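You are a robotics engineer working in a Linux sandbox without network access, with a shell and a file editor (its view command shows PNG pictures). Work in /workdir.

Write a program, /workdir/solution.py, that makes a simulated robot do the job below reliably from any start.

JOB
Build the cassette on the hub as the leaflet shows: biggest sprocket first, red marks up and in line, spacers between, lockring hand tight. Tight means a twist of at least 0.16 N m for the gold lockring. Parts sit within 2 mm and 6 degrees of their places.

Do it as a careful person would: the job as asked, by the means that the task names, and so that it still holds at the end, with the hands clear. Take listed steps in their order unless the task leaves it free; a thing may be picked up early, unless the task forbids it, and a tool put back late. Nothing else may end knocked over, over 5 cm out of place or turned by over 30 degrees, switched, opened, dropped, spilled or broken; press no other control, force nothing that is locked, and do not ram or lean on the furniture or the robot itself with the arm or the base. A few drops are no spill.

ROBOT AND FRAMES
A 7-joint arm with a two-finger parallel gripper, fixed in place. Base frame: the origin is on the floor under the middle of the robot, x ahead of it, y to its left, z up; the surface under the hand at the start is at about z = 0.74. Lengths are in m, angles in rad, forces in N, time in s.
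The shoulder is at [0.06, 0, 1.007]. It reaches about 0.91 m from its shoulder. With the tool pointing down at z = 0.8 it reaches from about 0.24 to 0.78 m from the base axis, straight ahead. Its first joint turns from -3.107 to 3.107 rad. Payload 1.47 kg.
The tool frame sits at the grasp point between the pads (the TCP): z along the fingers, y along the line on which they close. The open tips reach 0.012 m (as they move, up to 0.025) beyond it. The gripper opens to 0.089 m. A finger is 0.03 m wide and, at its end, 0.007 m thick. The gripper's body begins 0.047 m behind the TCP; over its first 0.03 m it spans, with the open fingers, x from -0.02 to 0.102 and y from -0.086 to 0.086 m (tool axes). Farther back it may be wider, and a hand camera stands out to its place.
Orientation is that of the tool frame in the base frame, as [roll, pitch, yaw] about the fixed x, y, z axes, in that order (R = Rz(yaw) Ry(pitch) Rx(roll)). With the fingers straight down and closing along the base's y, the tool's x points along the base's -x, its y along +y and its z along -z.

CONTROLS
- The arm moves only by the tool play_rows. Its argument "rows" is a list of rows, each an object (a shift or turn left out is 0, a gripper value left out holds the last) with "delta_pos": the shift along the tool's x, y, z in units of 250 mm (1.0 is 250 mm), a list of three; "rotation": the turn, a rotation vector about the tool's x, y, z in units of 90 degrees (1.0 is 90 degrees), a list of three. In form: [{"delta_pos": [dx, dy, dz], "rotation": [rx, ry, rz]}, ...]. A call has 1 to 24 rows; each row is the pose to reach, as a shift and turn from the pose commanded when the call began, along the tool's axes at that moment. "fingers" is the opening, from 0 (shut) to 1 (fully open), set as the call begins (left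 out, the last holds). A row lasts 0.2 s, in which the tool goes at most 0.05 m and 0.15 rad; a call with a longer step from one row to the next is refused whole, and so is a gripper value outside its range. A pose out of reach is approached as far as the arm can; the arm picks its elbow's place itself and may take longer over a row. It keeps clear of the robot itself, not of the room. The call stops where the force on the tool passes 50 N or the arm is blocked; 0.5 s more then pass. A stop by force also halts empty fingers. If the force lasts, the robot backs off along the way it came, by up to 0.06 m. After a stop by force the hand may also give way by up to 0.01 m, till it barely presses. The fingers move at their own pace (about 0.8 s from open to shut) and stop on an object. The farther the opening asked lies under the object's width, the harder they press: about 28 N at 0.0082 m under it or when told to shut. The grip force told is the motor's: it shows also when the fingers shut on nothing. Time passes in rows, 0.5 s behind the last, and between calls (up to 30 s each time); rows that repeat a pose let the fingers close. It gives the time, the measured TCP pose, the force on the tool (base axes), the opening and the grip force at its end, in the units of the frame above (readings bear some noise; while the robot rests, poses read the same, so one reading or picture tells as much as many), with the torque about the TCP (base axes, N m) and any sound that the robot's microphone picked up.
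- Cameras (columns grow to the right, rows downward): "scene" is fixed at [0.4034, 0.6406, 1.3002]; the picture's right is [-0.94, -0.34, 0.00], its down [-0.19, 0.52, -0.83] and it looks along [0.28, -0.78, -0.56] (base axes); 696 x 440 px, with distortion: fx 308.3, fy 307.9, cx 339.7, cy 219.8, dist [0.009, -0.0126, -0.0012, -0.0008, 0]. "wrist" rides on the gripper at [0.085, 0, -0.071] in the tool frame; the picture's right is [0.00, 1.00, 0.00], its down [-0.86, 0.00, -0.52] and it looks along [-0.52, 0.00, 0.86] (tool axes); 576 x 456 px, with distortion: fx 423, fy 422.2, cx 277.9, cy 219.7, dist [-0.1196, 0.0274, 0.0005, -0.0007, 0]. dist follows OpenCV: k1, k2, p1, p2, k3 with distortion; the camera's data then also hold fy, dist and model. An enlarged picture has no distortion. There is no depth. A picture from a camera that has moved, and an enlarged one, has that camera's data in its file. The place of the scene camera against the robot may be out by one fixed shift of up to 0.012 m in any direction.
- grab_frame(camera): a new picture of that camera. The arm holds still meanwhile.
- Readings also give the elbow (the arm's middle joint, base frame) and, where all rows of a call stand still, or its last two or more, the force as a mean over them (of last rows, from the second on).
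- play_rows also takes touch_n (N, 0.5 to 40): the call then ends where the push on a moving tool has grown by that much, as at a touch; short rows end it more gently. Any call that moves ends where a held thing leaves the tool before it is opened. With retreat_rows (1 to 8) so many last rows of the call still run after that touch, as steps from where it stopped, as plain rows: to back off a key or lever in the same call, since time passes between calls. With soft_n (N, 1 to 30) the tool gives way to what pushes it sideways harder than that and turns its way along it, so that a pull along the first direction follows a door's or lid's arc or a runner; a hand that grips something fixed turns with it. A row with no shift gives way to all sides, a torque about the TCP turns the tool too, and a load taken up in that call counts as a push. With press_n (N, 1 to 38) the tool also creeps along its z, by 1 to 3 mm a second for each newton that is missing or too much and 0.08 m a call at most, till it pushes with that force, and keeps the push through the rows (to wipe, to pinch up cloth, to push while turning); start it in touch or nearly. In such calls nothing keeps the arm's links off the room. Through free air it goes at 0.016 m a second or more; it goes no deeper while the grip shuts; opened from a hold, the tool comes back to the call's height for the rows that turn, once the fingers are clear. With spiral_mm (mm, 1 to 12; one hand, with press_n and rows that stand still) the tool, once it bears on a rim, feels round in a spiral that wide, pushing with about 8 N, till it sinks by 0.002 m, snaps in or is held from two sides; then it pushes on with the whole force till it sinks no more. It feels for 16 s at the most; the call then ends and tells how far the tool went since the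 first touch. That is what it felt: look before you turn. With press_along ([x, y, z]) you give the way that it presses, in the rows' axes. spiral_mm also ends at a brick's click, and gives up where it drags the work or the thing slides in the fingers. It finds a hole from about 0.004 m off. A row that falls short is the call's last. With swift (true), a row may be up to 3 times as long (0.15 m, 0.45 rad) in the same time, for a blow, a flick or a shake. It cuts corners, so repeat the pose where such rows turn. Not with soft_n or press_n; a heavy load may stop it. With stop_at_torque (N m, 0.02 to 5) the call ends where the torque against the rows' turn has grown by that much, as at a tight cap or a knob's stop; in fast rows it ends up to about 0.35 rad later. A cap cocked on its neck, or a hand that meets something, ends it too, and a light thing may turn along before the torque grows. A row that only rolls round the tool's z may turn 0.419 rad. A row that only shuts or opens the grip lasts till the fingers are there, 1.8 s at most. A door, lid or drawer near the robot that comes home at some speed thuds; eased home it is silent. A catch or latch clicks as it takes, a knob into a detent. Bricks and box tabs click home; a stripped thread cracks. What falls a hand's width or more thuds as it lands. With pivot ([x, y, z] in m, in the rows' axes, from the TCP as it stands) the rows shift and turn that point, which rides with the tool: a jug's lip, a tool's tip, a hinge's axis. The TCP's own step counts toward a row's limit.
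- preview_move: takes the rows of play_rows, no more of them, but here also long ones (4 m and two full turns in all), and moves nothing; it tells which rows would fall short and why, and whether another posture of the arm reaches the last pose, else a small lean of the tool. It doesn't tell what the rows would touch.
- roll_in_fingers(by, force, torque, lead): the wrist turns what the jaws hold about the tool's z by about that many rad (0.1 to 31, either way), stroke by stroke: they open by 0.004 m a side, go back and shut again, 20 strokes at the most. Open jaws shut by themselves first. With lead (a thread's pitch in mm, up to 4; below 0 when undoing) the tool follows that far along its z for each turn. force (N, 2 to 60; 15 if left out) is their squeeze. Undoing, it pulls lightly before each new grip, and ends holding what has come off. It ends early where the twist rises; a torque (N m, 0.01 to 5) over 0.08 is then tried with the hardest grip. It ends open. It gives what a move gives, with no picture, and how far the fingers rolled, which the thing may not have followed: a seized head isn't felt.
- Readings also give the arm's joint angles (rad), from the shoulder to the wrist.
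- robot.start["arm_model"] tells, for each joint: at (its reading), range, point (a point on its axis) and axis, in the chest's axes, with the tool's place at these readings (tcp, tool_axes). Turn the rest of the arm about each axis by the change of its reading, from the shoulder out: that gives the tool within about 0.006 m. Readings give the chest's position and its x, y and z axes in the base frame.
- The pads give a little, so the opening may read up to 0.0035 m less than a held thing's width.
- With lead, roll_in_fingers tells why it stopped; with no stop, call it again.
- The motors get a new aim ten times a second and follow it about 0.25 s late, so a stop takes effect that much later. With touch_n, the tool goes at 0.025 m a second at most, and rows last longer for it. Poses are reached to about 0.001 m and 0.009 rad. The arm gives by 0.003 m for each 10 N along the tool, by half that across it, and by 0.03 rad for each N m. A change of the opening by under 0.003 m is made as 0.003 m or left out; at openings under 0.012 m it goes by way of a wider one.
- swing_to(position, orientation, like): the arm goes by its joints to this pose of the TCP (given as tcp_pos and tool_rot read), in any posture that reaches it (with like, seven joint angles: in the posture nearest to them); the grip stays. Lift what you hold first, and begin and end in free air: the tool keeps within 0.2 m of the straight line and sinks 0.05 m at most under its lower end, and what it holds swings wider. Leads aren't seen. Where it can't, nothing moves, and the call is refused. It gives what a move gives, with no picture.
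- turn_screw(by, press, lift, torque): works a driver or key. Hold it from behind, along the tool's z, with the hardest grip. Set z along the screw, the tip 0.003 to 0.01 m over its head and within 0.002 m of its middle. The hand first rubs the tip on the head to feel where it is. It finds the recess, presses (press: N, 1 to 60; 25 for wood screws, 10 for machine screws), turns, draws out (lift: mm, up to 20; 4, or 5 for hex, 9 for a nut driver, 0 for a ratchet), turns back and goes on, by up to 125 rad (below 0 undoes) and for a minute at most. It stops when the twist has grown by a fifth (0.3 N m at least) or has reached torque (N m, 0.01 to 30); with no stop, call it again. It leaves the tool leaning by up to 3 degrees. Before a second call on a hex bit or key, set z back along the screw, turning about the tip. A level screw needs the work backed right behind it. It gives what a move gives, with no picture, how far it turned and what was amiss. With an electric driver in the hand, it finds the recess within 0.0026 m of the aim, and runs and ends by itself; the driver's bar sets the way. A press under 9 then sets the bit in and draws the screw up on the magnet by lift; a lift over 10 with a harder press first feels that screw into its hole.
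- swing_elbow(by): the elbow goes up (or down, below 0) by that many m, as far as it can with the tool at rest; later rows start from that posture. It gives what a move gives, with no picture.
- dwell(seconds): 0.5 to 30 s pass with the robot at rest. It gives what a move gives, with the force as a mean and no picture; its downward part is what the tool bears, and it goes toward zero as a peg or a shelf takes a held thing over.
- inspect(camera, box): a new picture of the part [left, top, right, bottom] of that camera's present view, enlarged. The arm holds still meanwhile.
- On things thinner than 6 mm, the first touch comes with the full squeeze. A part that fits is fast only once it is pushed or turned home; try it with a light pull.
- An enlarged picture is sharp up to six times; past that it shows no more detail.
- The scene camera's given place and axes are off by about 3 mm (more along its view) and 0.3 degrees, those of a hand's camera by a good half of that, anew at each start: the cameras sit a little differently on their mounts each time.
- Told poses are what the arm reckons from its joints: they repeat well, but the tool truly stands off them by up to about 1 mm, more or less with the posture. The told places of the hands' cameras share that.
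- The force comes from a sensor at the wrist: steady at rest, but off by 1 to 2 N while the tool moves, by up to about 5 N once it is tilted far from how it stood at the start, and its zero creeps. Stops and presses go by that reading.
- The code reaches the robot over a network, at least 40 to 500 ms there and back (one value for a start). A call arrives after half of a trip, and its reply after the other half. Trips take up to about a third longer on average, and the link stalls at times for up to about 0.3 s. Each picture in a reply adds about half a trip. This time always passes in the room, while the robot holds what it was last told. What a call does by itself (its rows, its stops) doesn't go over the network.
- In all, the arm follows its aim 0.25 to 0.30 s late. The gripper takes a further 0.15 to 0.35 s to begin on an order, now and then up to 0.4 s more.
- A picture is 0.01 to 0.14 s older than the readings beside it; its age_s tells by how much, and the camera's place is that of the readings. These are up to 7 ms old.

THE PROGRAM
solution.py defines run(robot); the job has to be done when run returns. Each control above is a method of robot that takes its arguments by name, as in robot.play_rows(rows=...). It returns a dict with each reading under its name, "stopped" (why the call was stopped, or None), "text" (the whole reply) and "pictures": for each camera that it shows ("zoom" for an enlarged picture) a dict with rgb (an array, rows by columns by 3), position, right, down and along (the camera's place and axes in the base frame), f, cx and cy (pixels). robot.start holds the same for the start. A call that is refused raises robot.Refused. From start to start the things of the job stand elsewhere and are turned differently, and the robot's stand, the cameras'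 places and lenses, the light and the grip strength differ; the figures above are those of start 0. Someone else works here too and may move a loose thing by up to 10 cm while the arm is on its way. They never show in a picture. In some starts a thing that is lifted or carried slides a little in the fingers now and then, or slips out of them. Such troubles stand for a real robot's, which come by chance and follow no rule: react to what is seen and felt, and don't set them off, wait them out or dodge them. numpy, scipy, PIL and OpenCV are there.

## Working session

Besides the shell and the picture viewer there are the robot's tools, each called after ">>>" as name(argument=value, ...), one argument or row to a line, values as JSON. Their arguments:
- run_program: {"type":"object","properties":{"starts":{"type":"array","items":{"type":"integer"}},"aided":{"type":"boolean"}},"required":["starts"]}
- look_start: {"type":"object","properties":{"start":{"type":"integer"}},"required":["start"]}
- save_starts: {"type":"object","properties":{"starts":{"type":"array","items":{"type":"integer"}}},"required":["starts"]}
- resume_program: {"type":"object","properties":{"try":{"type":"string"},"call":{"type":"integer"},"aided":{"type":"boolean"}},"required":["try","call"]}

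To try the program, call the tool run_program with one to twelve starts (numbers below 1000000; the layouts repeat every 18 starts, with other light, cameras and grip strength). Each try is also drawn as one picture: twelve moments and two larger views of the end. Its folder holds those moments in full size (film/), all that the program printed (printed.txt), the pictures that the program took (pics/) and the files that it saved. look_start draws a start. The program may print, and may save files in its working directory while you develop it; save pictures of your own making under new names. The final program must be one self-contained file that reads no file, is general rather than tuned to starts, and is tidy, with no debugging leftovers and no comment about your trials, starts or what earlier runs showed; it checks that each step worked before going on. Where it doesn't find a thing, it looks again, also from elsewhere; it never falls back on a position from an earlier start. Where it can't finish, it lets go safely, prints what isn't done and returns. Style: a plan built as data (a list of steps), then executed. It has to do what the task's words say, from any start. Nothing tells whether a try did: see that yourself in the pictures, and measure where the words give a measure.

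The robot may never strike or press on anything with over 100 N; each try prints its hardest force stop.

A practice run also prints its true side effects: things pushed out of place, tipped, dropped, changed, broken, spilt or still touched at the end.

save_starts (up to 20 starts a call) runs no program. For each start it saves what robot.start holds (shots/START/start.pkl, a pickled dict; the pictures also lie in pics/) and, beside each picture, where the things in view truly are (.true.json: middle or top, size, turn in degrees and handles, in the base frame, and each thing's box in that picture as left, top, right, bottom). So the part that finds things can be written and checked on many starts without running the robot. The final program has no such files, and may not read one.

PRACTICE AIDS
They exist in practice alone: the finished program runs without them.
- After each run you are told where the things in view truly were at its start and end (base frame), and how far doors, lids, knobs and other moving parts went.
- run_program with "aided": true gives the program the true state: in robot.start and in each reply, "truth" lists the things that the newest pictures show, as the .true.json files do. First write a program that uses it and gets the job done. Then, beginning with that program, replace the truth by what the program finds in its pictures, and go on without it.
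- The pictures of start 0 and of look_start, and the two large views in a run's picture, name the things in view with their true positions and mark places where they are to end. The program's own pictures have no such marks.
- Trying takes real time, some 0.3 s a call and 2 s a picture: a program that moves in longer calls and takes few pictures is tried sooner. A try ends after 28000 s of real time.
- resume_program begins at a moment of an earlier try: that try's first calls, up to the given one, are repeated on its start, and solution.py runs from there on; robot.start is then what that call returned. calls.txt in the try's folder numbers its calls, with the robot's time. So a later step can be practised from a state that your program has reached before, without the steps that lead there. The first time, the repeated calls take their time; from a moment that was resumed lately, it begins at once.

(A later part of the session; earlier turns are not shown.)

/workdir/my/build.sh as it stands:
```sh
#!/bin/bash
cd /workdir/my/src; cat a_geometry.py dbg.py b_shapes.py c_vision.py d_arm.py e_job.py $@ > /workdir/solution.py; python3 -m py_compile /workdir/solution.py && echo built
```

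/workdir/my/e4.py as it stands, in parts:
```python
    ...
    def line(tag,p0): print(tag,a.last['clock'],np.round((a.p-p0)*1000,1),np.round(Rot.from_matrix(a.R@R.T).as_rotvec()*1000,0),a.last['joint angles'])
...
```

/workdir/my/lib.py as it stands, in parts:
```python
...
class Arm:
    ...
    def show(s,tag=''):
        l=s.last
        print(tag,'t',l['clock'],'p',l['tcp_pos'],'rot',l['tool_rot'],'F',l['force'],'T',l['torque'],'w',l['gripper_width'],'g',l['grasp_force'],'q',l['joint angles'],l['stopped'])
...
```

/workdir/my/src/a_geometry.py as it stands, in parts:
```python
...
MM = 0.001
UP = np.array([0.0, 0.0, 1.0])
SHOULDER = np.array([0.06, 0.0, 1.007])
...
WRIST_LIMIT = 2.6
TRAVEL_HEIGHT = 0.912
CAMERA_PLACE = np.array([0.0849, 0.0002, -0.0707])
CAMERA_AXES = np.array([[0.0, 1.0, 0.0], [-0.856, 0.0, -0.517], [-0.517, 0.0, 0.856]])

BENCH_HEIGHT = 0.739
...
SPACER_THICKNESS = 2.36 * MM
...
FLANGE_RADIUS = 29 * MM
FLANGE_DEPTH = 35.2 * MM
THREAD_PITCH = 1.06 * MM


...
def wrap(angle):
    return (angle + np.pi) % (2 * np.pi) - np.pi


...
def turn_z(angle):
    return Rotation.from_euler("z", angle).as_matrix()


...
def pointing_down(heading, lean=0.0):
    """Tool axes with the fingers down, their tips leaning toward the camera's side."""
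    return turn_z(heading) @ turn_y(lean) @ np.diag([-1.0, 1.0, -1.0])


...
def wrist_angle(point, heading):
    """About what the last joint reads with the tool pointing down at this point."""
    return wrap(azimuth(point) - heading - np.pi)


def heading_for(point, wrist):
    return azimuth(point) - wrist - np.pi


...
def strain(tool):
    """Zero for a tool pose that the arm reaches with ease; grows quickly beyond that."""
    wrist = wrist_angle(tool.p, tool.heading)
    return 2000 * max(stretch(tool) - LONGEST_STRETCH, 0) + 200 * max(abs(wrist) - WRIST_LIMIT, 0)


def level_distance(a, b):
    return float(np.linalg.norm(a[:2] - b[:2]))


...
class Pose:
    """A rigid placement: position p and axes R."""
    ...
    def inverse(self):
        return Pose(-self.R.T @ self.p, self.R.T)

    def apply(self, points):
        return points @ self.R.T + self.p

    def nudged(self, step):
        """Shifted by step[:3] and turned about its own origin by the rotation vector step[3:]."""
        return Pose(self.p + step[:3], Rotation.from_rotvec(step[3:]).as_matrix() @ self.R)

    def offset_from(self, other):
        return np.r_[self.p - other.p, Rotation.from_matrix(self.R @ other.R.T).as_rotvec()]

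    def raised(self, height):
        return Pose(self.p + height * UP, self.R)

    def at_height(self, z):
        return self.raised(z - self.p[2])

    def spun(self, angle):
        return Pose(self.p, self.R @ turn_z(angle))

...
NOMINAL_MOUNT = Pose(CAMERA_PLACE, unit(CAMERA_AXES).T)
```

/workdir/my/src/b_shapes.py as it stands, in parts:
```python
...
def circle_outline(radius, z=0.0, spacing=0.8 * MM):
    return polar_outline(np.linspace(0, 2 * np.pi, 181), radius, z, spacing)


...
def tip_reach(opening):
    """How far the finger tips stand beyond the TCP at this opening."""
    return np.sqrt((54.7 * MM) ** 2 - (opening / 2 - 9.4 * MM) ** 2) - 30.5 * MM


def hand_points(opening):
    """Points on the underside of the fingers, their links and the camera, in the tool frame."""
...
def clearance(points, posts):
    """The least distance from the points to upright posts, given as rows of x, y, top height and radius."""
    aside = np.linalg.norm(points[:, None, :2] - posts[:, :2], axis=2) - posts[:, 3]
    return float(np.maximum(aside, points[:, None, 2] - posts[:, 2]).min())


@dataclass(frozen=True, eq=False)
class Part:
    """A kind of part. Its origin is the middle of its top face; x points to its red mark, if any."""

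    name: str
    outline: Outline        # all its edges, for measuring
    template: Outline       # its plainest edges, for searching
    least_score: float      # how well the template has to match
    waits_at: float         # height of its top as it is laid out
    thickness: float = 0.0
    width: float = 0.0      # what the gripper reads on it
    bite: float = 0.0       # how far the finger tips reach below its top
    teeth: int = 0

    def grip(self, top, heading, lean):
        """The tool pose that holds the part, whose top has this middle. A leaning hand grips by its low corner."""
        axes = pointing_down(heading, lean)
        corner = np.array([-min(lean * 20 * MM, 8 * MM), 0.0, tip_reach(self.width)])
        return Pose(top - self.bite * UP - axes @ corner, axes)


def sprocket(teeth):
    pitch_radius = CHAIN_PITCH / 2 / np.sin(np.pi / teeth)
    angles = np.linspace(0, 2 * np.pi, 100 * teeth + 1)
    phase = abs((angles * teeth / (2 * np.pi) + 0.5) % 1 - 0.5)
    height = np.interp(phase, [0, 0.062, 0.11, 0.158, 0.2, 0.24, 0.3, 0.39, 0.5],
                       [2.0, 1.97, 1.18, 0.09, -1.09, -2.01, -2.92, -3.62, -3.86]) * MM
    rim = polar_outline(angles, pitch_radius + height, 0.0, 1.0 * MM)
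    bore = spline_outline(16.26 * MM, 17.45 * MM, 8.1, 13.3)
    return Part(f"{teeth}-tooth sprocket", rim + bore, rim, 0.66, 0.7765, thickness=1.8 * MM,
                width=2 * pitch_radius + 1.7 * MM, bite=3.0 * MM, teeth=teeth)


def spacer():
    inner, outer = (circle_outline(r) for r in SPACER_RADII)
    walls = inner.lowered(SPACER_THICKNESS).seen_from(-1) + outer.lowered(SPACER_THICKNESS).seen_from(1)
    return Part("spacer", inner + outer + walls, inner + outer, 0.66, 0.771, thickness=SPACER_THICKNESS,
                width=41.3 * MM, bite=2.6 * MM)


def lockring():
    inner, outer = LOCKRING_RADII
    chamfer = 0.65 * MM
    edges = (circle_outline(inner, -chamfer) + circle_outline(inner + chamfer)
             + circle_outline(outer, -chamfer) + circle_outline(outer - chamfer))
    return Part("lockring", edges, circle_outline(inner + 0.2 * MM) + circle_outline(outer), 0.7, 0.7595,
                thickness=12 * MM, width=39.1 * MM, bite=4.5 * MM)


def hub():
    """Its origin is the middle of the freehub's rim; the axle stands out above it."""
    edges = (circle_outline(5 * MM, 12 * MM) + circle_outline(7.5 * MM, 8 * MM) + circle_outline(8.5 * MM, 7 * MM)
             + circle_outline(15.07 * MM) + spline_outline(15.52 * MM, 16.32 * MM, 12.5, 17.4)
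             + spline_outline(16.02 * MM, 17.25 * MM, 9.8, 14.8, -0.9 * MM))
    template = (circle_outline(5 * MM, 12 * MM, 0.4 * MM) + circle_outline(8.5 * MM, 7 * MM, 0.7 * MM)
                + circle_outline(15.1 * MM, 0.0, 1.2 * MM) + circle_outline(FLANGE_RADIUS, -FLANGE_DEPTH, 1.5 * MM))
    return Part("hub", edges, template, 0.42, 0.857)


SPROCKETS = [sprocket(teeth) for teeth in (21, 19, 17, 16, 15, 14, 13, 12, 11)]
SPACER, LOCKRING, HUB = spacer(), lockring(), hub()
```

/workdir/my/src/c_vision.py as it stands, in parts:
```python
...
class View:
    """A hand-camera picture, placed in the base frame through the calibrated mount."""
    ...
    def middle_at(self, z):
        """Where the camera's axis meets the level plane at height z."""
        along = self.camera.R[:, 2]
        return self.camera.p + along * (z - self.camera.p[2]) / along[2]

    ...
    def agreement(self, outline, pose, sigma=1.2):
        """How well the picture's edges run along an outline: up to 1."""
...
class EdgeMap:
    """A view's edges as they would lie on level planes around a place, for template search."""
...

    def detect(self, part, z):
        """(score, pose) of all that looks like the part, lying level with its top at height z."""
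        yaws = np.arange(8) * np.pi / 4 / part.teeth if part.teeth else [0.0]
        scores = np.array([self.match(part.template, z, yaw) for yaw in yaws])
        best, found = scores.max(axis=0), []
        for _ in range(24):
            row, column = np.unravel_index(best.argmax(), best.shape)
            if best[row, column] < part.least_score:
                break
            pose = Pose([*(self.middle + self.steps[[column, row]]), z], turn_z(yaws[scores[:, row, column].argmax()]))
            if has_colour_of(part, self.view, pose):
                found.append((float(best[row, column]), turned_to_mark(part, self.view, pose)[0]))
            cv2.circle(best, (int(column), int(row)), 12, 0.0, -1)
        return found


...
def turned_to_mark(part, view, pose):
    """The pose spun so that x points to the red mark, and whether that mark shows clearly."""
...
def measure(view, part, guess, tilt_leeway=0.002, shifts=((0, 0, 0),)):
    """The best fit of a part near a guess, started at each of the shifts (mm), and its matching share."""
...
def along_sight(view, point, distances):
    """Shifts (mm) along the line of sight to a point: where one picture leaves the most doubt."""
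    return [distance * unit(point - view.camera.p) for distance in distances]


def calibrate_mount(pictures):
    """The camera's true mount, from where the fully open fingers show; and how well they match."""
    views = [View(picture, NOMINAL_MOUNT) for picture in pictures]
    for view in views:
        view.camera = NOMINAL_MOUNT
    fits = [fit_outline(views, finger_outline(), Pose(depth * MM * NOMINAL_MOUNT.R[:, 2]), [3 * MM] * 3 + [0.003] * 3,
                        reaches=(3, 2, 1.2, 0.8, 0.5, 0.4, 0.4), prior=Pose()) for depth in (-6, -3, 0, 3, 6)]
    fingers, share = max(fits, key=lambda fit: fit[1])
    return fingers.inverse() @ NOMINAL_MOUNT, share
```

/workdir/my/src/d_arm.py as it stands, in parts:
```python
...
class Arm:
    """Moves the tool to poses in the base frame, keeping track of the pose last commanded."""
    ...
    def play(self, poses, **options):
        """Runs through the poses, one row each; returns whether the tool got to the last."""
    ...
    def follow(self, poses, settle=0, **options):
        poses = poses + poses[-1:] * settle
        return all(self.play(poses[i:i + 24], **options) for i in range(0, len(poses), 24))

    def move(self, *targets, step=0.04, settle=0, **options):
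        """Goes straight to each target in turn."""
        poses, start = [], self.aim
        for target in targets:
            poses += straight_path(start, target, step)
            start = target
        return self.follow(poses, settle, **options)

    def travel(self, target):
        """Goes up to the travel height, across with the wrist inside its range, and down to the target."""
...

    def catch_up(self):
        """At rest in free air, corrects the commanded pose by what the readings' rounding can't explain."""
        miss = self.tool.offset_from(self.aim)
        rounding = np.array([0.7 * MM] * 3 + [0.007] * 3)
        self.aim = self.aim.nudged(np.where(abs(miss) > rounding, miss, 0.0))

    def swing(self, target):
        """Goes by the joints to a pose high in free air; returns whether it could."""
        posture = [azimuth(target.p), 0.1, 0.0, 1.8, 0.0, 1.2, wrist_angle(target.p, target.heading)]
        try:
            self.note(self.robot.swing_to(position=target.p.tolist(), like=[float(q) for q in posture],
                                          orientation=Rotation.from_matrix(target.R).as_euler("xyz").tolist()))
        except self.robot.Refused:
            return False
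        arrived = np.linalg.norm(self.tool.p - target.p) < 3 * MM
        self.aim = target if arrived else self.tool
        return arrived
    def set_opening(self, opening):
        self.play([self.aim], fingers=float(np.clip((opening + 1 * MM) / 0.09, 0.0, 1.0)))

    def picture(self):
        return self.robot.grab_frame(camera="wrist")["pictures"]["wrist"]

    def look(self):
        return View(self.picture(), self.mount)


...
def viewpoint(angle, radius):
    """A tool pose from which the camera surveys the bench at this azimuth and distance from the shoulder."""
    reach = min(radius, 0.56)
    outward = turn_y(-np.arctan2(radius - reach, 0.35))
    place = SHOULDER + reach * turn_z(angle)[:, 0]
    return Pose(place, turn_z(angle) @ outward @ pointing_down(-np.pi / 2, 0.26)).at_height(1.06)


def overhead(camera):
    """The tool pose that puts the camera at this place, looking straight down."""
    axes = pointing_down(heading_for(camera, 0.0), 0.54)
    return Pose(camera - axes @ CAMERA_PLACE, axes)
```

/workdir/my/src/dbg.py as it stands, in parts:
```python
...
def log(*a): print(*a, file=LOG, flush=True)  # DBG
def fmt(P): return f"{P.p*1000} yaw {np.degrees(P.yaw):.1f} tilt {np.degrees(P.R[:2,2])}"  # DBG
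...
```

```bash
cd /workdir/my; cp -r src src_v1; python3 - <<'E'
import re
def sub(path, old, new):
    s=open(path).read(); assert s.count(old)==1,(path,old,s.count(old)); open(path,'w').write(s.replace(old,new))
a='src/a_geometry.py'
sub(a,"THREAD_PITCH = 1.06 * MM\n","""THREAD_LEAD = 1.06 * MM / (2 * np.pi)       # per radian
THREAD_START = 14.5 * MM                    # the lockring's top over the hub's rim where its thread catches
THREAD_END = 8.0 * MM                       # and where it is home
HAND_TIGHT = 0.28                           # N m
""")
b='src/b_shapes.py'
sub(b,"- 30.5 * MM","- 29.4 * MM")
s=open(b).read()
i=s.index("@dataclass(frozen=True, eq=False)"); j=s.index("def sprocket(teeth)")
s=s[:i]+'''@dataclass(frozen=True, eq=False)
class Part:
    """A kind of part. Its origin is the middle of its top face; x points to its red mark, if any."""

    name: str
    outline: Outline        # all its edges, for measuring
    template: Outline       # its plainest edges, for searching
    least_score: float      # how well the template has to match
    least_share: float      # how much of the outline has to match
    waits_at: float         # height of its top as it is laid out
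    thickness: float = 0.0
    width: float = 0.0      # what the gripper reads on it
    bite: float = 0.0       # how far the finger tips reach below its top
    teeth: int = 0

    def contact(self, place, heading):
        """How far off its middle, along the heading, the jaws meet the part: they close on the nearest teeth."""
        if not self.teeth:
            return 0.0
        return -self.width / 2 * np.sin(wrap(self.teeth * (place.yaw - heading - np.pi / 2)) / self.teeth)

    def grip(self, place, heading, lean):
        """The tool pose that holds the part where it lies. A leaning hand grips near its low corner."""
        axes, leaning = pointing_down(heading, lean), min(lean / 0.35, 1.0)
        bite = self.bite - (0.7 * MM if lean else 0.0)
        spot = place.p + leaning * self.contact(place, heading) * turn_z(heading)[:, 0] - bite * UP
        return Pose(spot - axes @ [-11 * MM * leaning, 0.0, tip_reach(self.width)], axes)

    def overhang(self, held):
        """How far the fingers' lowest corner stands below the part's top, given its pose in the tool frame."""
        corners = [(x, y * self.width / 2, tip_reach(self.width)) for x in (-15 * MM, 15 * MM) for y in (-1, 1)]
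        return -held.inverse().apply(np.array(corners))[:, 2].min()


'''+s[j:]
s=s.replace('rim + bore, rim, 0.66, 0.7765, thickness=1.8 * MM,\n                width=2 * pitch_radius + 1.7 * MM, bite=3.0 * MM','rim + bore, rim, 0.66, 0.6, 0.7765, thickness=1.8 * MM,\n                width=2 * pitch_radius + 1.7 * MM, bite=3.6 * MM')
s=s.replace('inner + outer, 0.66, 0.771, thickness=SPACER_THICKNESS,\n                width=41.3 * MM, bite=2.6 * MM','inner + outer, 0.66, 0.45, 0.771, thickness=SPACER_THICKNESS,\n                width=41.3 * MM, bite=3.4 * MM')
s=s.replace('circle_outline(outer), 0.7, 0.7595,\n                thickness=12 * MM, width=39.1 * MM, bite=4.5 * MM','circle_outline(outer), 0.7, 0.45, 0.7595,\n                thickness=12 * MM, width=39.1 * MM, bite=4.6 * MM')
s=s.replace('template, 0.42, 0.857','template, 0.42, 0.4, 0.857')
open(b,'w').write(s)

c='src/c_vision.py'
sub(c,'''    def detect(self, part, z):
        """(score, pose) of all that looks like the part, lying level with its top at height z."""''','''    def detect(self, part, z, lenience=0.0):
        """(score, pose) of all that looks like the part, lying level with its top at height z."""''')
sub(c,"< part.least_score:","< part.least_score - lenience:")
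sub(c,'''def calibrate_mount(''','''def locate(view, part, guess, radius, rises=(0,), tilt_leeway=0.03):
    """The part's pose within a radius of a guess, tried at these rises (mm) over it; None if it doesn't show."""
    edges = EdgeMap(view, guess.p, radius + part.width / 2 + 5 * MM)
    found = [entry for rise in rises for entry in edges.detect(part, guess.p[2] + rise * MM, lenience=0.2)
             if level_distance(entry[1].p, guess.p) < radius]
    starts = [guess] + [pose for _, pose in sorted(found, key=lambda entry: -entry[0])[:4]]
    fits = [measure(view, part, start, tilt_leeway, along_sight(view, start.p, (-1.5, 0, 1.5))) for start in starts]
    pose, share = max(fits, key=lambda fit: fit[1])
    pose, marked = turned_to_mark(part, view, pose)
    log('   locate', part.name, fmt(pose), 'share %.2f' % share, marked, 'shift', (pose.p - guess.p) * 1000, 'all', np.array([f[1] for f in fits]), np.array(sorted([e[0] for e in found])[::-1][:4]))  # DBG
    return pose if share > part.least_share and marked else None


def calibrate_mount(''')

d='src/d_arm.py'
sub(d,'''    def catch_up(self):
        """At rest in free air, corrects the commanded pose by what the readings' rounding can't explain."""
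        miss = self.tool.offset_from(self.aim)
        rounding = np.array([0.7 * MM] * 3 + [0.007] * 3)
        self.aim = self.aim.nudged(np.where(abs(miss) > rounding, miss, 0.0))
''','''    def catch_up(self):
        """At rest in free air, corrects the commanded pose by any miss that isn't mere scatter; tells if it did."""
        miss = self.tool.offset_from(self.aim)
        off = abs(miss) > [0.55 * MM, 0.55 * MM, 0.7 * MM, 0.008, 0.008, 0.008]
        self.aim = self.aim.nudged(miss * off)
        return off.any()

    def park(self, target, step=0.01):
        """Goes to a pose in free air and corrects until the readings agree with it."""
        for _ in range(3):
            if not self.move(target, step=step, settle=1):
                return False
            if not self.catch_up():
                break
        return True
''')
sub(d,'''    def picture(self):''','''    def twist_about(self, point):
        """The torque on the tool about the upright axis through a point."""
        return self.torque[2] + np.cross(self.tool.p - point, self.force)[2]

    def picture(self):''')
E
cat > src/e_job.py <<'E'


# ---------------------------------------------------------------- the job

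class Setback(Exception):
    """An attempt went wrong; the step can be tried again."""


class Bench:
    """What has been seen where, and the search for what hasn't."""

    def __init__(self, arm):
        self.arm = arm
        self.seen = {part: [] for part in (HUB, *SPROCKETS, SPACER, LOCKRING)}

    def enter(self, part, score, pose):
        """Keeps the best sighting of each place."""
        if all(level_distance(pose.p, other.p) > 15 * MM or score > rival for rival, other in self.seen[part]):
            self.forget(part, pose)
            self.seen[part].append((score, pose))

    def forget(self, part, pose):
        self.seen[part] = [entry for entry in self.seen[part] if level_distance(pose.p, entry[1].p) > 15 * MM]

    def search(self, wanted, near=None, anywhere=False):
        """Surveys the bench until it has seen the wanted number of each part; returns the pictures."""
        arm, pictures = self.arm, []
        arm.move(arm.aim.at_height(max(arm.aim.p[2], 1.0)))
        spots = [(np.radians(angle), 0.43) for angle in range(-75, 106, 30)]
        spots += [(np.radians(angle), 0.68) for angle in range(-70, 91, 20)]
        while spots and any(len(self.seen[part]) < count for part, count in wanted.items()):
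            known = [pose.p for entries in self.seen.values() for _, pose in entries]
            focus = near if near is not None else np.mean(known, axis=0) if known else arm.aim.p
            spot = min(spots, key=lambda s: level_distance(viewpoint(*s).p, focus))
            spots.remove(spot)
            if not arm.swing(viewpoint(*spot)):
                log('swing refused', spot)  # DBG
                continue
            pictures.append(arm.picture())
            view = View(pictures[-1], arm.mount)
            edges = EdgeMap(view, view.middle_at(BENCH_HEIGHT), 0.32)
            for part in wanted:
                others = BENCH_HEIGHT + part.thickness + np.arange(0, 55, 9) * MM if anywhere else []
                for z in (part.waits_at, *others):
                    for score, pose in edges.detect(part, z):
                        self.enter(part, score, pose)
            log('survey', np.degrees(spot[0]), spot[1], [len(v) for v in self.seen.values()])  # DBG
        return pictures

    def row_angle(self):
        """The direction of the rows of spacers."""
        points = np.array([pose.p[0] + 1j * pose.p[1] for _, pose in self.seen[SPACER]])
        steps = (points[:, None] - points).ravel()
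        steps = steps[(abs(steps) > 50 * MM) & (abs(steps) < 78 * MM)]
        return np.angle(np.sum((steps / abs(steps)) ** 4)) / 4


@dataclass
class Load:
    """A part in the hand."""

    part: Part
    held: Pose          # its pose in the tool frame
    yaw: float          # its yaw on the hub
    source: Pose        # where it was picked up


class Job:
    def __init__(self, robot):
        self.arm = Arm(robot)
        self.bench = Bench(self.arm)
        self.hub = None
        self.rows = 0.0         # direction of the rows of spacers
        self.pegs = []          # places of the pegs that the parts wait on
        self.stack = []         # (part, height of its top over the hub's rim)
        self.load = None
        self.lost_at = None     # where the part of the present step was last known to be

    # ---- finding

    def survey(self):
        arm = self.arm
        arm.set_opening(0.09)
        first = arm.picture()
        arm.mount = calibrate_mount([first])[0]
        pictures = self.bench.search({part: 8 if part is SPACER else 1 for part in self.bench.seen})
        arm.mount, share = calibrate_mount([first] + pictures[:5])
        log('mount', arm.mount.offset_from(NOMINAL_MOUNT) * 1000, share)  # DBG
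        for part, entries in self.bench.seen.items(): log(part.name, [(round(s, 2), (p.p[:2] * 1000).round(), round(np.degrees(p.yaw))) for s, p in entries])  # DBG
        self.pegs = [pose.p for part in (*SPROCKETS, SPACER) for _, pose in self.bench.seen[part]]
        self.rows = self.bench.row_angle()

    def find_hub(self):
        arm = self.arm
        if not self.bench.seen[HUB]:
            self.bench.search({HUB: 1})
        for _, guess in sorted(self.bench.seen[HUB], key=lambda entry: -entry[0]):
            for side in (0.0, 2.1, -2.1):
                if not arm.swing(overhead(guess.p + 0.055 * guess.spun(side).R[:, 0] + 0.19 * UP)):
                    continue
                view = arm.look()
                found = EdgeMap(view, guess.p, 0.07).detect(HUB, guess.p[2])
                log('hub candidates', [(s, fmt(p)) for s, p in found])  # DBG
                if not found:
                    break
                pose, _ = measure(view, HUB, found[0][1], shifts=along_sight(view, guess.p, (-4, 0, 4)))
                marked, clear = turned_to_mark(HUB, view, pose)
                pose, share = measure(view, HUB, marked)
                log('hub', fmt(marked), clear, fmt(pose), share, 'r', level_distance(pose.p, SHOULDER))  # DBG
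                if clear and share > HUB.least_share:
                    self.hub = Pose(pose.p, turn_z(pose.yaw))
                    return
        self.bench.seen[HUB] = []
        raise Setback("the hub wasn't found")

    def see_hub(self, view):
        """Measures the hub anew, as the arm's readings differ a little from posture to posture."""
        pose, share = measure(view, HUB, self.hub)
        log('   hub', fmt(pose), 'share %.2f' % share, 'moved', (pose.p - self.hub.p) * 1000)  # DBG
        if share > HUB.least_share:
            self.hub = Pose(pose.p, turn_z(pose.yaw))

    def see_load(self, view):
        """Measures how the part sits in the hand."""
        load = self.load
        pose = locate(view, load.part, view.tool @ load.held, 15 * MM, rises=(-3, 0, 3, 6))
        if pose is None:
            raise Setback(f"the {load.part.name} doesn't show in the hand")
        load.held = view.tool.inverse() @ pose

    def last_sighting(self, part):
        """Where the part was seen; it is searched for if it has gone missing."""
        bench = self.bench
        if self.lost_at is not None or not bench.seen[part]:
            missing = 8 - len(self.stack) // 2 if part is SPACER else 1
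            bench.seen[part] = []
            bench.search({part: missing}, near=self.lost_at, anywhere=True)
            log('found', [(round(s, 2), fmt(p)) for s, p in bench.seen[part]])  # DBG
        if not bench.seen[part]:
            raise Setback(f"the {part.name} wasn't found")
        if part is SPACER:
            near = self.hub.p if self.lost_at is None else self.lost_at
            return min((pose for _, pose in bench.seen[part]), key=lambda pose: level_distance(pose.p, near))
        return max(bench.seen[part], key=lambda entry: entry[0])[1]

    # ---- picking up

    def obstacles(self, place):
        """The hub, its sprockets and the pegs, other than what stands at this place, as upright posts."""
        x, y, rim = self.hub.p
        posts = [(x, y, rim + 12 * MM, 9 * MM), (x, y, rim, 21 * MM), (x, y, rim - FLANGE_DEPTH, FLANGE_RADIUS)]
        posts += [(x, y, rim + top, part.width / 2) for part, top in self.stack]
        for x, y, z in self.pegs:
            posts += [(x, y, z + 8 * MM, 17 * MM), (x, y, z, 22 * MM)]
        return np.array([post for post in posts if level_distance(np.array(post), place) > 15 * MM])

    def choose_grip(self, part, place):
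        """The tool's heading at the part, its heading at the hub and its lean: in reach and clear of the rest."""
        hand, posts = hand_points(part.width + 11 * MM), self.obstacles(place.p)
        turns = np.radians(np.arange(0, 360, 10))
        if part.teeth:
            headings = place.yaw + np.arange(2 * part.teeth) * np.pi / part.teeth
        else:
            headings = self.rows + turns

        def cost_at_hub(heading, lean):
            tool = part.grip(self.hub.raised(0.03), heading, lean)
            return strain(tool) + 0.5 * abs(wrist_angle(tool.p, heading) + (0.0 if lean else np.pi / 2))

        options = []
        for lean in LEANS:
            easiest = min(turns, key=lambda heading: cost_at_hub(heading, lean))
            for heading in headings:
                at_hub = heading - place.yaw + self.hub.yaw if part.teeth else easiest
                tool = part.grip(place, heading, lean)
                gap = clearance(tool.apply(hand), posts)
                cost = (strain(tool.at_height(TRAVEL_HEIGHT)) + cost_at_hub(at_hub, lean)
                        + lean * (8 + 1000 * abs(part.contact(place, heading)))
                        + 0.2 * abs(wrist_angle(tool.p, heading) - wrist_angle(self.hub.p, at_hub))
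                        + 3000 * max(8 * MM - gap, 0) + 100 * max(20 * MM - gap, 0))
                options.append((cost, heading, at_hub, lean, gap))
        best = min(options)
        log('  grip: cost %.1f wrists %.0f %.0f lean %.0f gap %.1f dist %.0f contact %.1f' % (best[0], np.degrees(wrist_angle(place.p, best[1])), np.degrees(wrist_angle(self.hub.p, best[2])), np.degrees(best[3]), best[4] * 1000, 1000 * level_distance(place.p, self.hub.p), 1000 * part.contact(place, best[1])))  # DBG
        return best[1:4]

    def approach(self, part):
        """Brings the open hand over the part and measures where it lies."""
        arm = self.arm
        guess = self.last_sighting(part)
        self.bench.forget(part, guess)
        self.lost_at = guess.p
        arm.set_opening(part.width + 11 * MM)
        heading, _, lean = self.choose_grip(part, guess)
        arm.travel(part.grip(guess.raised(0.028), heading, lean))
        show(arm, 'above')  # DBG
        place = locate(arm.look(), part, guess, 25 * MM, rises=(-4, 0, 4), tilt_leeway=0.01)
        if place is None:
            raise Setback(f"the {part.name} isn't where it was")
        return place

    def pick_up(self, part):
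        """Takes the part by its rim and lifts it off its peg."""
        arm = self.arm
        place = self.approach(part)
        heading, at_hub, lean = self.choose_grip(part, place)
        grip = part.grip(place, heading, lean)
        arm.move(grip.raised(0.012), step=0.015)
        arm.move(grip, step=0.003, touch_n=3)
        show(arm, 'down')  # DBG
        if arm.tool.p[2] - grip.p[2] > 1.5 * MM:
            raise Setback(f"the fingers met something above the {part.name}")
        arm.set_opening(part.width - 12 * MM)
        show(arm, 'grip')  # DBG
        yaw = self.hub.yaw if part.teeth else place.yaw + at_hub - heading
        self.load = Load(part, arm.tool.inverse() @ place, yaw, place)
        self.check_load()
        arm.move(arm.aim.raised(0.014), step=0.004)

    def check_load(self):
        arm, part = self.arm, self.load.part
        if abs(arm.opening - part.width) > 3 * MM:
            self.lost_at, self.load = (arm.tool @ self.load.held).p, None
            show(arm, 'LOST')  # DBG
            raise Setback(f"the {part.name} isn't in the hand")

    # ---- stacking

    def on_axis(self, height, shift=(0.0, 0.0), turn=0.0):
        """The tool pose that holds the load level on the hub's axis, its top this high over the rim."""
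        return Pose(self.hub.p + [*shift, height], turn_z(self.load.yaw + turn)) @ self.load.held.inverse()

    def load_height(self):
        return (self.arm.tool @ self.load.held).p[2] - self.hub.p[2]

    def sighting_pose(self, tool):
        """The tool shifted aside, so that the camera sees the hub just past the edge of a held part."""
        camera = tool.apply(CAMERA_PLACE)
        ray = tool.R @ np.array([-0.27, 0.0, 1.0])
        spot = camera + ray * (self.hub.p[2] - camera[2]) / ray[2]
        return Pose(tool.p + self.hub.p - spot, tool.R)

    def line_up(self):
        """Carries the load to the hub and holds it just over the rim, with the red marks in line."""
        arm, load = self.arm, self.load
        entry = THREAD_START if load.part is LOCKRING else load.part.thickness
        arm.travel(self.sighting_pose(self.on_axis(entry + 26 * MM)))
        show(arm, 'sight')  # DBG
        self.check_load()
        view = arm.look()
        self.see_hub(view)
        self.see_load(view)
        if load.part.teeth:
            load.yaw = self.hub.yaw
        arm.move(self.on_axis(entry + 26 * MM), self.on_axis(entry + 15 * MM), step=0.02, settle=2)
        show(arm, 'over')  # DBG
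        self.check_load()
        self.see_load(arm.look())
        arrived = arm.park(self.on_axis(entry + 3 * MM), step=0.006)
        show(arm, 'hover')  # DBG
        log('  off axis', ((arm.tool @ load.held).p - self.hub.p) * 1000)  # DBG
        self.check_load()
        if not arrived:
            raise Setback(f"the {load.part.name} couldn't be brought over the hub")

    def wiggle(self, force, sway, turn):
        """Presses the load down while circling it a little and turning it to and fro."""
        arm = self.arm
        height = (arm.aim @ self.load.held).p[2] - self.hub.p[2]
        phases = np.linspace(0, 2 * np.pi, 13)[1:]
        poses = [self.on_axis(height, sway * np.array([np.cos(phase), np.sin(phase)]), turn * np.sin(2 * phase))
                 for phase in phases]
        arm.play(poses + [self.on_axis(height)] * 2, press_n=force, press_along=(-UP @ arm.aim.R).tolist())
        arm.aim = arm.aim.at_height(arm.tool.p[2] - ARM_GIVE * max(arm.force[2], 0.0))

    def push_home(self, seat):
        """Slides the load down the hub, till it or the finger tips rest on the stack."""
        arm, part = self.arm, self.load.part
        sprockets = [top for other, top in self.stack if other.teeth]
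        goal = max(seat, sprockets[-1] + part.overhang(self.load.held)) if sprockets else seat
        arm.move(self.on_axis(goal - 3 * MM), step=0.002, touch_n=5)
        efforts = list(WIGGLES)
        while True:
            show(arm, f'insert {self.load_height() * 1000:.1f} goal {goal * 1000:.1f} seat {seat * 1000:.1f}')  # DBG
            self.check_load()
            before = self.load_height()
            if before < goal + 1.2 * MM:
                return
            if not efforts:
                raise Setback(f"the {part.name} doesn't go down the hub")
            log('   wiggle', efforts[0])  # DBG
            self.wiggle(*efforts[0])
            if self.load_height() > before - 1.5 * MM:
                efforts.pop(0)

    def release(self):
        """Eases the push, lets go and looks back at the hub."""
        arm, part = self.arm, self.load.part
        arm.move(arm.aim.at_height(max(arm.aim.p[2], arm.tool.p[2])))
        self.lost_at, self.load = self.hub.p, None
        arm.set_opening(part.width + 7 * MM)
        above = arm.aim.at_height(self.hub.p[2] + 0.05)
        arm.move(above, self.sighting_pose(above), step=0.015, settle=2)
        arm.catch_up()
        return arm.look()

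    def put_on(self, part):
        if part is LOCKRING:
            seat = THREAD_START
        else:
            seat = (self.stack[-1][1] if self.stack else -FLANGE_DEPTH) + part.thickness
        if self.load is None:
            self.pick_up(part)
        self.line_up()
        self.push_home(seat)
        view = self.release()
        self.see_hub(view)
        heights = np.arange(seat - 3 * MM, 17 * MM, 0.25 * MM)  # DBG
        scores = [view.agreement(part.template, self.hub.raised(h)) for h in heights]  # DBG
        log('  seated %.1f expected %.1f score %.2f others %.2f' % (heights[np.argmax(scores)] * 1000, seat * 1000, max(scores), max([0] + [s for s, h in zip(scores, heights) if abs(h - heights[np.argmax(scores)]) > 3 * MM])))  # DBG
        pickle.dump((self.hub.p, self.hub.R, self.arm.mount.p, self.arm.mount.R, view.camera.p, view.camera.R, view.rgb, seat), open(f'seat{len(self.stack):02d}.pkl', 'wb'))  # DBG
        self.stack.append((part, seat))
        self.lost_at = None

    # ---- screwing

    def ring_grip(self, height, wrist, lean):
        """The tool pose that holds the lockring on the hub, its top this high over the rim."""
        return LOCKRING.grip(self.hub.raised(height), heading_for(self.hub.p, wrist), lean)

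    def choose_stroke(self):
        """The hand's lean and how far the wrist can then turn to either side of straight ahead."""
        def sweep(lean):
            angles = np.arange(0.3, 2.35, 0.05)
            easy = [strain(self.ring_grip(THREAD_START, angle, lean)) == 0 for angle in angles]
            return angles[max(np.cumprod(easy).sum() - 1, 0)]

        lean = max(LEANS, key=lambda lean: sweep(lean) - lean)
        return lean, sweep(lean)

    def stroke(self, height, lean, sweep):
        """Turns the held lockring clockwise through one sweep of the wrist; returns whether it got tight."""
        arm = self.arm
        idle, wrist, stride = arm.twist_about(self.hub.p), -sweep, 3.0
        arm.set_opening(LOCKRING.width - 12 * MM)
        show(arm, 'regrip')  # DBG
        if abs(arm.opening - LOCKRING.width) > 3 * MM:
            raise Setback("the fingers missed the lockring")
        while wrist < sweep - 0.05:
            end = min(wrist + stride, sweep)
            angles = np.linspace(wrist, end, int((end - wrist) / 0.14) + 2)[1:]
            poses = [self.ring_grip(height - 0.3 * MM - THREAD_LEAD * (angle + sweep), angle, lean) for angle in angles]
            if not arm.follow(poses, settle=2, stop_at_torque=HAND_TIGHT if stride > 1 else 2 * HAND_TIGHT):
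                stride = 0.2
            self.turned += wrist_angle(self.hub.p, arm.aim.heading) - wrist  # DBG
            wrist = max(wrist_angle(self.hub.p, arm.aim.heading), wrist + 0.02)
            show(arm, f'turned {self.turned:.2f} twist {arm.twist_about(self.hub.p) - idle:.2f}')  # DBG
            if stride < 1 and arm.twist_about(self.hub.p) - idle > HAND_TIGHT:
                return True
        return False

    def tighten(self):
        """Screws the lockring down stroke by stroke, watching it sink, until it holds a firm twist."""
        arm = self.arm
        lean, sweep = self.choose_stroke()
        log('  stroke', np.degrees(lean), sweep); self.turned = 0  # DBG
        ring = self.hub.raised(self.stack[-1][1])
        arm.set_opening(LOCKRING.width + 8 * MM)
        arm.travel(self.ring_grip(THREAD_START + 0.015, -sweep, lean))
        for _ in range(int(1.6 * (THREAD_START - THREAD_END) / THREAD_LEAD / (2 * sweep))):
            ring = locate(arm.look(), LOCKRING, ring, 6 * MM, rises=(-6, -3, 0, 3))
            if ring is None:
                raise Setback("the lockring doesn't show on the hub")
            height = ring.p[2] - self.hub.p[2]
            log('  ring at %.2f' % (height * 1000))  # DBG
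            self.stack[-1] = (LOCKRING, height)
            arm.park(self.ring_grip(height, -sweep, lean), step=0.005)
            tight = self.stroke(height, lean, sweep)
            arm.set_opening(LOCKRING.width + 8 * MM)
            if tight:
                if height > THREAD_END + 2 * sweep * THREAD_LEAD + 1.5 * MM:
                    raise Setback("the lockring binds before it is home")
                return
            arm.catch_up()
            arm.follow([self.ring_grip(height, angle, lean) for angle in np.linspace(sweep, -sweep, int(sweep / 0.07) + 2)], settle=1)
        raise Setback("the lockring doesn't get tight")

    # ---- ending a step

    def back_off(self):
        """Lifts the hand clear, after opening it a little unless it carries a part."""
        arm = self.arm
        if self.load is None:
            arm.set_opening(arm.opening + 8 * MM)
        arm.move(arm.aim.at_height(max(arm.aim.p[2], TRAVEL_HEIGHT + 0.02)), step=0.01)

    def withdraw(self):
        self.arm.move(self.arm.aim.at_height(1.0), step=0.02, settle=1)

    def give_up(self):
        """Sets a carried part back where it came from and takes the hand away."""
        arm, load = self.arm, self.load
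        if load is not None:
            home = load.source @ load.held.inverse()
            arm.travel(home.raised(0.02))
            arm.move(home, step=0.003, touch_n=3)
            self.load = None
        self.back_off()


@dataclass
class Step:
    title: str
    action: object
    arguments: tuple = ()


def make_plan():
    plan = [Step("look over the bench", Job.survey), Step("find the hub", Job.find_hub)]
    for number, part in enumerate(SPROCKETS):
        if number:
            plan.append(Step(f"put on spacer {number}", Job.put_on, (SPACER,)))
        plan.append(Step(f"put on the {part.name}", Job.put_on, (part,)))
    return plan + [Step("set the lockring on its thread", Job.put_on, (LOCKRING,)),
                   Step("screw the lockring tight", Job.tighten), Step("take the hand away", Job.withdraw)]


def carry_out(job, step):
    """Tries a step until it has worked; returns whether it did."""
    for _ in range(ATTEMPTS):
        try:
            step.action(job, *step.arguments)
            return True
        except (Setback, job.arm.robot.Refused) as trouble:
            print(f"Trying to {step.title}: {trouble}")
            log('TROUBLE', trouble)  # DBG
            job.back_off()
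    return False


def run(robot):
    job, plan = Job(robot), make_plan()
    for index, step in enumerate(plan):
        log('=====', step.title)  # DBG
        if not carry_out(job, step):
            job.give_up()
            print("Not done: " + "; ".join(step.title for step in plan[index:]))
            return
    print("The cassette is built and its lockring is tight.")
E
python3 - <<'E'
p='/workdir/my/src/a_geometry.py'
s=open(p).read()
s=s.replace("TRAVEL_HEIGHT = 0.912\n","TRAVEL_HEIGHT = 0.912\nARM_GIVE = 0.3 * MM                         # per newton\nLEANS = np.radians([0, 10, 16, 22, 27])\n")
s=s.replace("HAND_TIGHT = 0.28                           # N m\n","""HAND_TIGHT = 0.28                           # N m

ATTEMPTS = 5
WIGGLES = [(5, 0.4 * MM, 0.026), (8, 0.9 * MM, 0.04), (12, 1.4 * MM, 0.05)]      # push, sway, turn
""")
open(p,'w').write(s)
E
./build.sh
```

```text
built
```

>>> run_program(
  starts=[0,7],
)

```text
start 0: the program ran to its end; ended at 862 s after 395 calls; force stops 0; side effects: none; picture: runs/023_start0/film.png
truly, at the start (base frame, m): twenty-one tooth sprocket middle [0.326, 0.022, 0.777], turned -108.0 degrees; blue spacer middle [0.298, -0.326, 0.771], turned -85.0 degrees; nineteen tooth sprocket middle [0.32, -0.092, 0.777], turned -105.0 degrees; blue spacer middle [0.304, -0.389, 0.771], turned -85.0 degrees; seventeen tooth sprocket middle [0.316, -0.194, 0.777], turned -69.0 degrees; blue spacer middle [0.31, -0.453, 0.771], turned -85.0 degrees; sixteen tooth sprocket middle [0.438, 0.022, 0.777], turned -120.0 degrees; blue spacer middle [0.362, -0.32, 0.771], turned -85.0 degrees; fifteen tooth sprocket middle [0.426, -0.078, 0.777], turned -84.0 degrees; blue spacer middle [0.368, -0.383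, 0.771], turned -85.0 degrees; fourteen tooth sprocket middle [0.418, -0.18, 0.777], turned -75.0 degrees; blue spacer middle [0.374, -0.447, 0.771], turned -85.0 degrees; thirteen tooth sprocket middle [0.532, 0.012, 0.777], turned -113.0 degrees; blue spacer middle [0.426, -0.314, 0.771], turned -85.0 degrees; twelve tooth sprocket middle [0.522, -0.084, 0.777], turned -122.0 degrees; blue spacer middle [0.432, -0.377, 0.771], turned -85.0 degrees
truly, at the end (base frame, m): twenty-one tooth sprocket middle [0.552, -0.34, 0.825], turned -89.0 degrees; nineteen tooth sprocket middle [0.552, -0.34, 0.829], turned -89.0 degrees; seventeen tooth sprocket middle [0.552, -0.34, 0.833], turned -90.0 degrees; blue spacer middle [0.309, -0.452, 0.766], turned -50.0 degrees; sixteen tooth sprocket middle [0.552, -0.34, 0.837], turned -90.0 degrees; fifteen tooth sprocket middle [0.552, -0.34, 0.842], turned -90.0 degrees; fourteen tooth sprocket middle [0.552, -0.34, 0.846], turned -90.0 degrees; thirteen tooth sprocket middle [0.552, -0.34, 0.85], turned -89.0 degrees; twelve tooth sprocket middle [0.552, -0.341, 0.854], turned -90.0 degrees; eleven tooth sprocket middle [0.512, -0.178, 0.777], turned -107.0 degrees; gold lockring middle [0.431, -0.448, 0.756], turned -85.0 degrees; spacer board middle [0.361, -0.39, 0.757], turned -85.0 degrees; white parts box lid flap middle [0.432, -0.507, 0.741], turned to 0.0 degrees (shut 90.0, open 0.0); white parts box left lid wing middle [0.328, -0.589, 0.741], turned to 0.0 degrees (shut 90.0, open 0.0); white parts box lid middle [0.432, -0.592, 0.741], turned to -0.0 degrees (shut 90.0, open 0.0); white parts box left back ear middle [0.318, -0.681, 0.741], turned to 0.0 degrees (shut 90.0, open 0.0)
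truly, parts that move: white parts box lid flap turns from 90 (shut) to 0 (open) degrees: 0 at the start, 0 to 0 on the way, 0 at the end; white parts box left lid wing turns from 90 (shut) to 0 (open) degrees: 0 at the start, 0 to 0 on the way, 0 at the end; white parts box lid turns from 90 (shut) to 0 (open) degrees: -0 at the start, -0 to -0 on the way, -0 at the end; white parts box left back ear turns from 90 (shut) to 0 (open) degrees: 0 at the start, 0 to 0 on the way, 0 at the end
Trying to put on spacer 5: the spacer doesn't go down the hub
Trying to put on spacer 6: the spacer doesn't go down the hub
Trying to put on spacer 7: the spacer doesn't go down the hub
Trying to put on spacer 8: the spacer doesn't show in the hand
Trying to put on spacer 8: the spacer doesn't show in the hand
Trying to put on spacer 8: the spacer doesn't show in the hand
Trying to put on spacer 8: the spacer doesn't show in the hand
Trying to put on spacer 8: the spacer doesn't show in the hand
Not done: put on spacer 8; put on the 11-tooth sprocket; set the lockring on its thread; screw the lockring tight; take the hand away

start 7: the program ran to its end; ended at 262 s after 144 calls; force stops 0; side effects: none; picture: runs/023_start7/film.png
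truly, at the start (base frame, m): twenty-one tooth sprocket middle [0.378, 0.313, 0.777], turned -62.0 degrees; blue spacer middle [0.584, 0.062, 0.771], turned -39.0 degrees; nineteen tooth sprocket middle [0.456, 0.23, 0.777], turned -59.0 degrees; blue spacer middle [0.633, 0.021, 0.771], turned -39.0 degrees; seventeen tooth sprocket middle [0.527, 0.156, 0.777], turned -23.0 degrees; blue spacer middle [0.683, -0.019, 0.771], turned -39.0 degrees; sixteen tooth sprocket middle [0.456, 0.394, 0.777], turned -74.0 degrees; blue spacer middle [0.624, 0.112, 0.771], turned -39.0 degrees; fifteen tooth sprocket middle [0.52, 0.316, 0.777], turned -38.0 degrees; blue spacer middle [0.674, 0.071, 0.771], turned -39.0 degrees; fourteen tooth sprocket middle [0.588, 0.24, 0.777], turned -29.0 degrees; blue spacer middle [0.723, 0.03, 0.771], turned -39.0 degrees; thirteen tooth sprocket middle [0.528, 0.455, 0.777], turned -67.0 degrees; blue spacer middle [0.665, 0.161, 0.771], turned -39.0 degrees; twelve tooth sprocket middle [0.59, 0.381, 0.777], turned -76.0 degrees; blue spacer middle [0.714, 0.121, 0.771], turned -39.0 degrees
truly, at the end (base frame, m): twenty-one tooth sprocket middle [0.772, 0.221, 0.825], turned -45.0 degrees; blue spacer middle [0.584, 0.062, 0.771], turned -39.0 degrees; nineteen tooth sprocket middle [0.772, 0.221, 0.829], turned -45.0 degrees; blue spacer middle [0.633, 0.021, 0.771], turned -39.0 degrees; seventeen tooth sprocket middle [0.527, 0.156, 0.777], turned -23.0 degrees; blue spacer middle [0.683, -0.019, 0.771], turned -39.0 degrees; sixteen tooth sprocket middle [0.456, 0.394, 0.777], turned -74.0 degrees; blue spacer middle [0.624, 0.111, 0.771], turned -39.0 degrees; fifteen tooth sprocket middle [0.52, 0.316, 0.777],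 turned -38.0 degrees; fourteen tooth sprocket middle [0.588, 0.24, 0.777], turned -29.0 degrees; blue spacer middle [0.723, 0.03, 0.771], turned -39.0 degrees; thirteen tooth sprocket middle [0.528, 0.455, 0.777], turned -67.0 degrees; blue spacer middle [0.664, 0.16, 0.771], turned 180.0 degrees; twelve tooth sprocket middle [0.59, 0.381, 0.777], turned -76.0 degrees; blue spacer middle [0.715, 0.111, 0.765], turned -50.0 degrees; eleven tooth sprocket middle [0.651, 0.309, 0.777], turned -61.0 degrees
Trying to put on spacer 1: the spacer isn't in the hand
Trying to put on spacer 1: the spacer isn't in the hand
Trying to put on spacer 1: the spacer isn't in the hand
Trying to put on spacer 2: the spacer couldn't be brought over the hub
Trying to put on spacer 2: the spacer couldn't be brought over the hub
Trying to put on spacer 2: the spacer couldn't be brought over the hub
Trying to put on spacer 2: the spacer couldn't be brought over the hub
Trying to put on spacer 2: the spacer couldn't be brought over the hub
Not done: put on spacer 2; put on the 17-tooth sprocket; put on spacer 3; put on the 16-tooth sprocket; put on spacer 4; put on the 15-tooth sprocket; put on spacer 5; put on the 14-tooth sprocket; put on spacer 6; put on the 13-tooth sprocket; put on spacer 7; put on the 12-tooth sprocket; put on spacer 8; put on the 11-tooth sprocket; set the lockring on its thread; screw the lockring tight; take the hand away
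```

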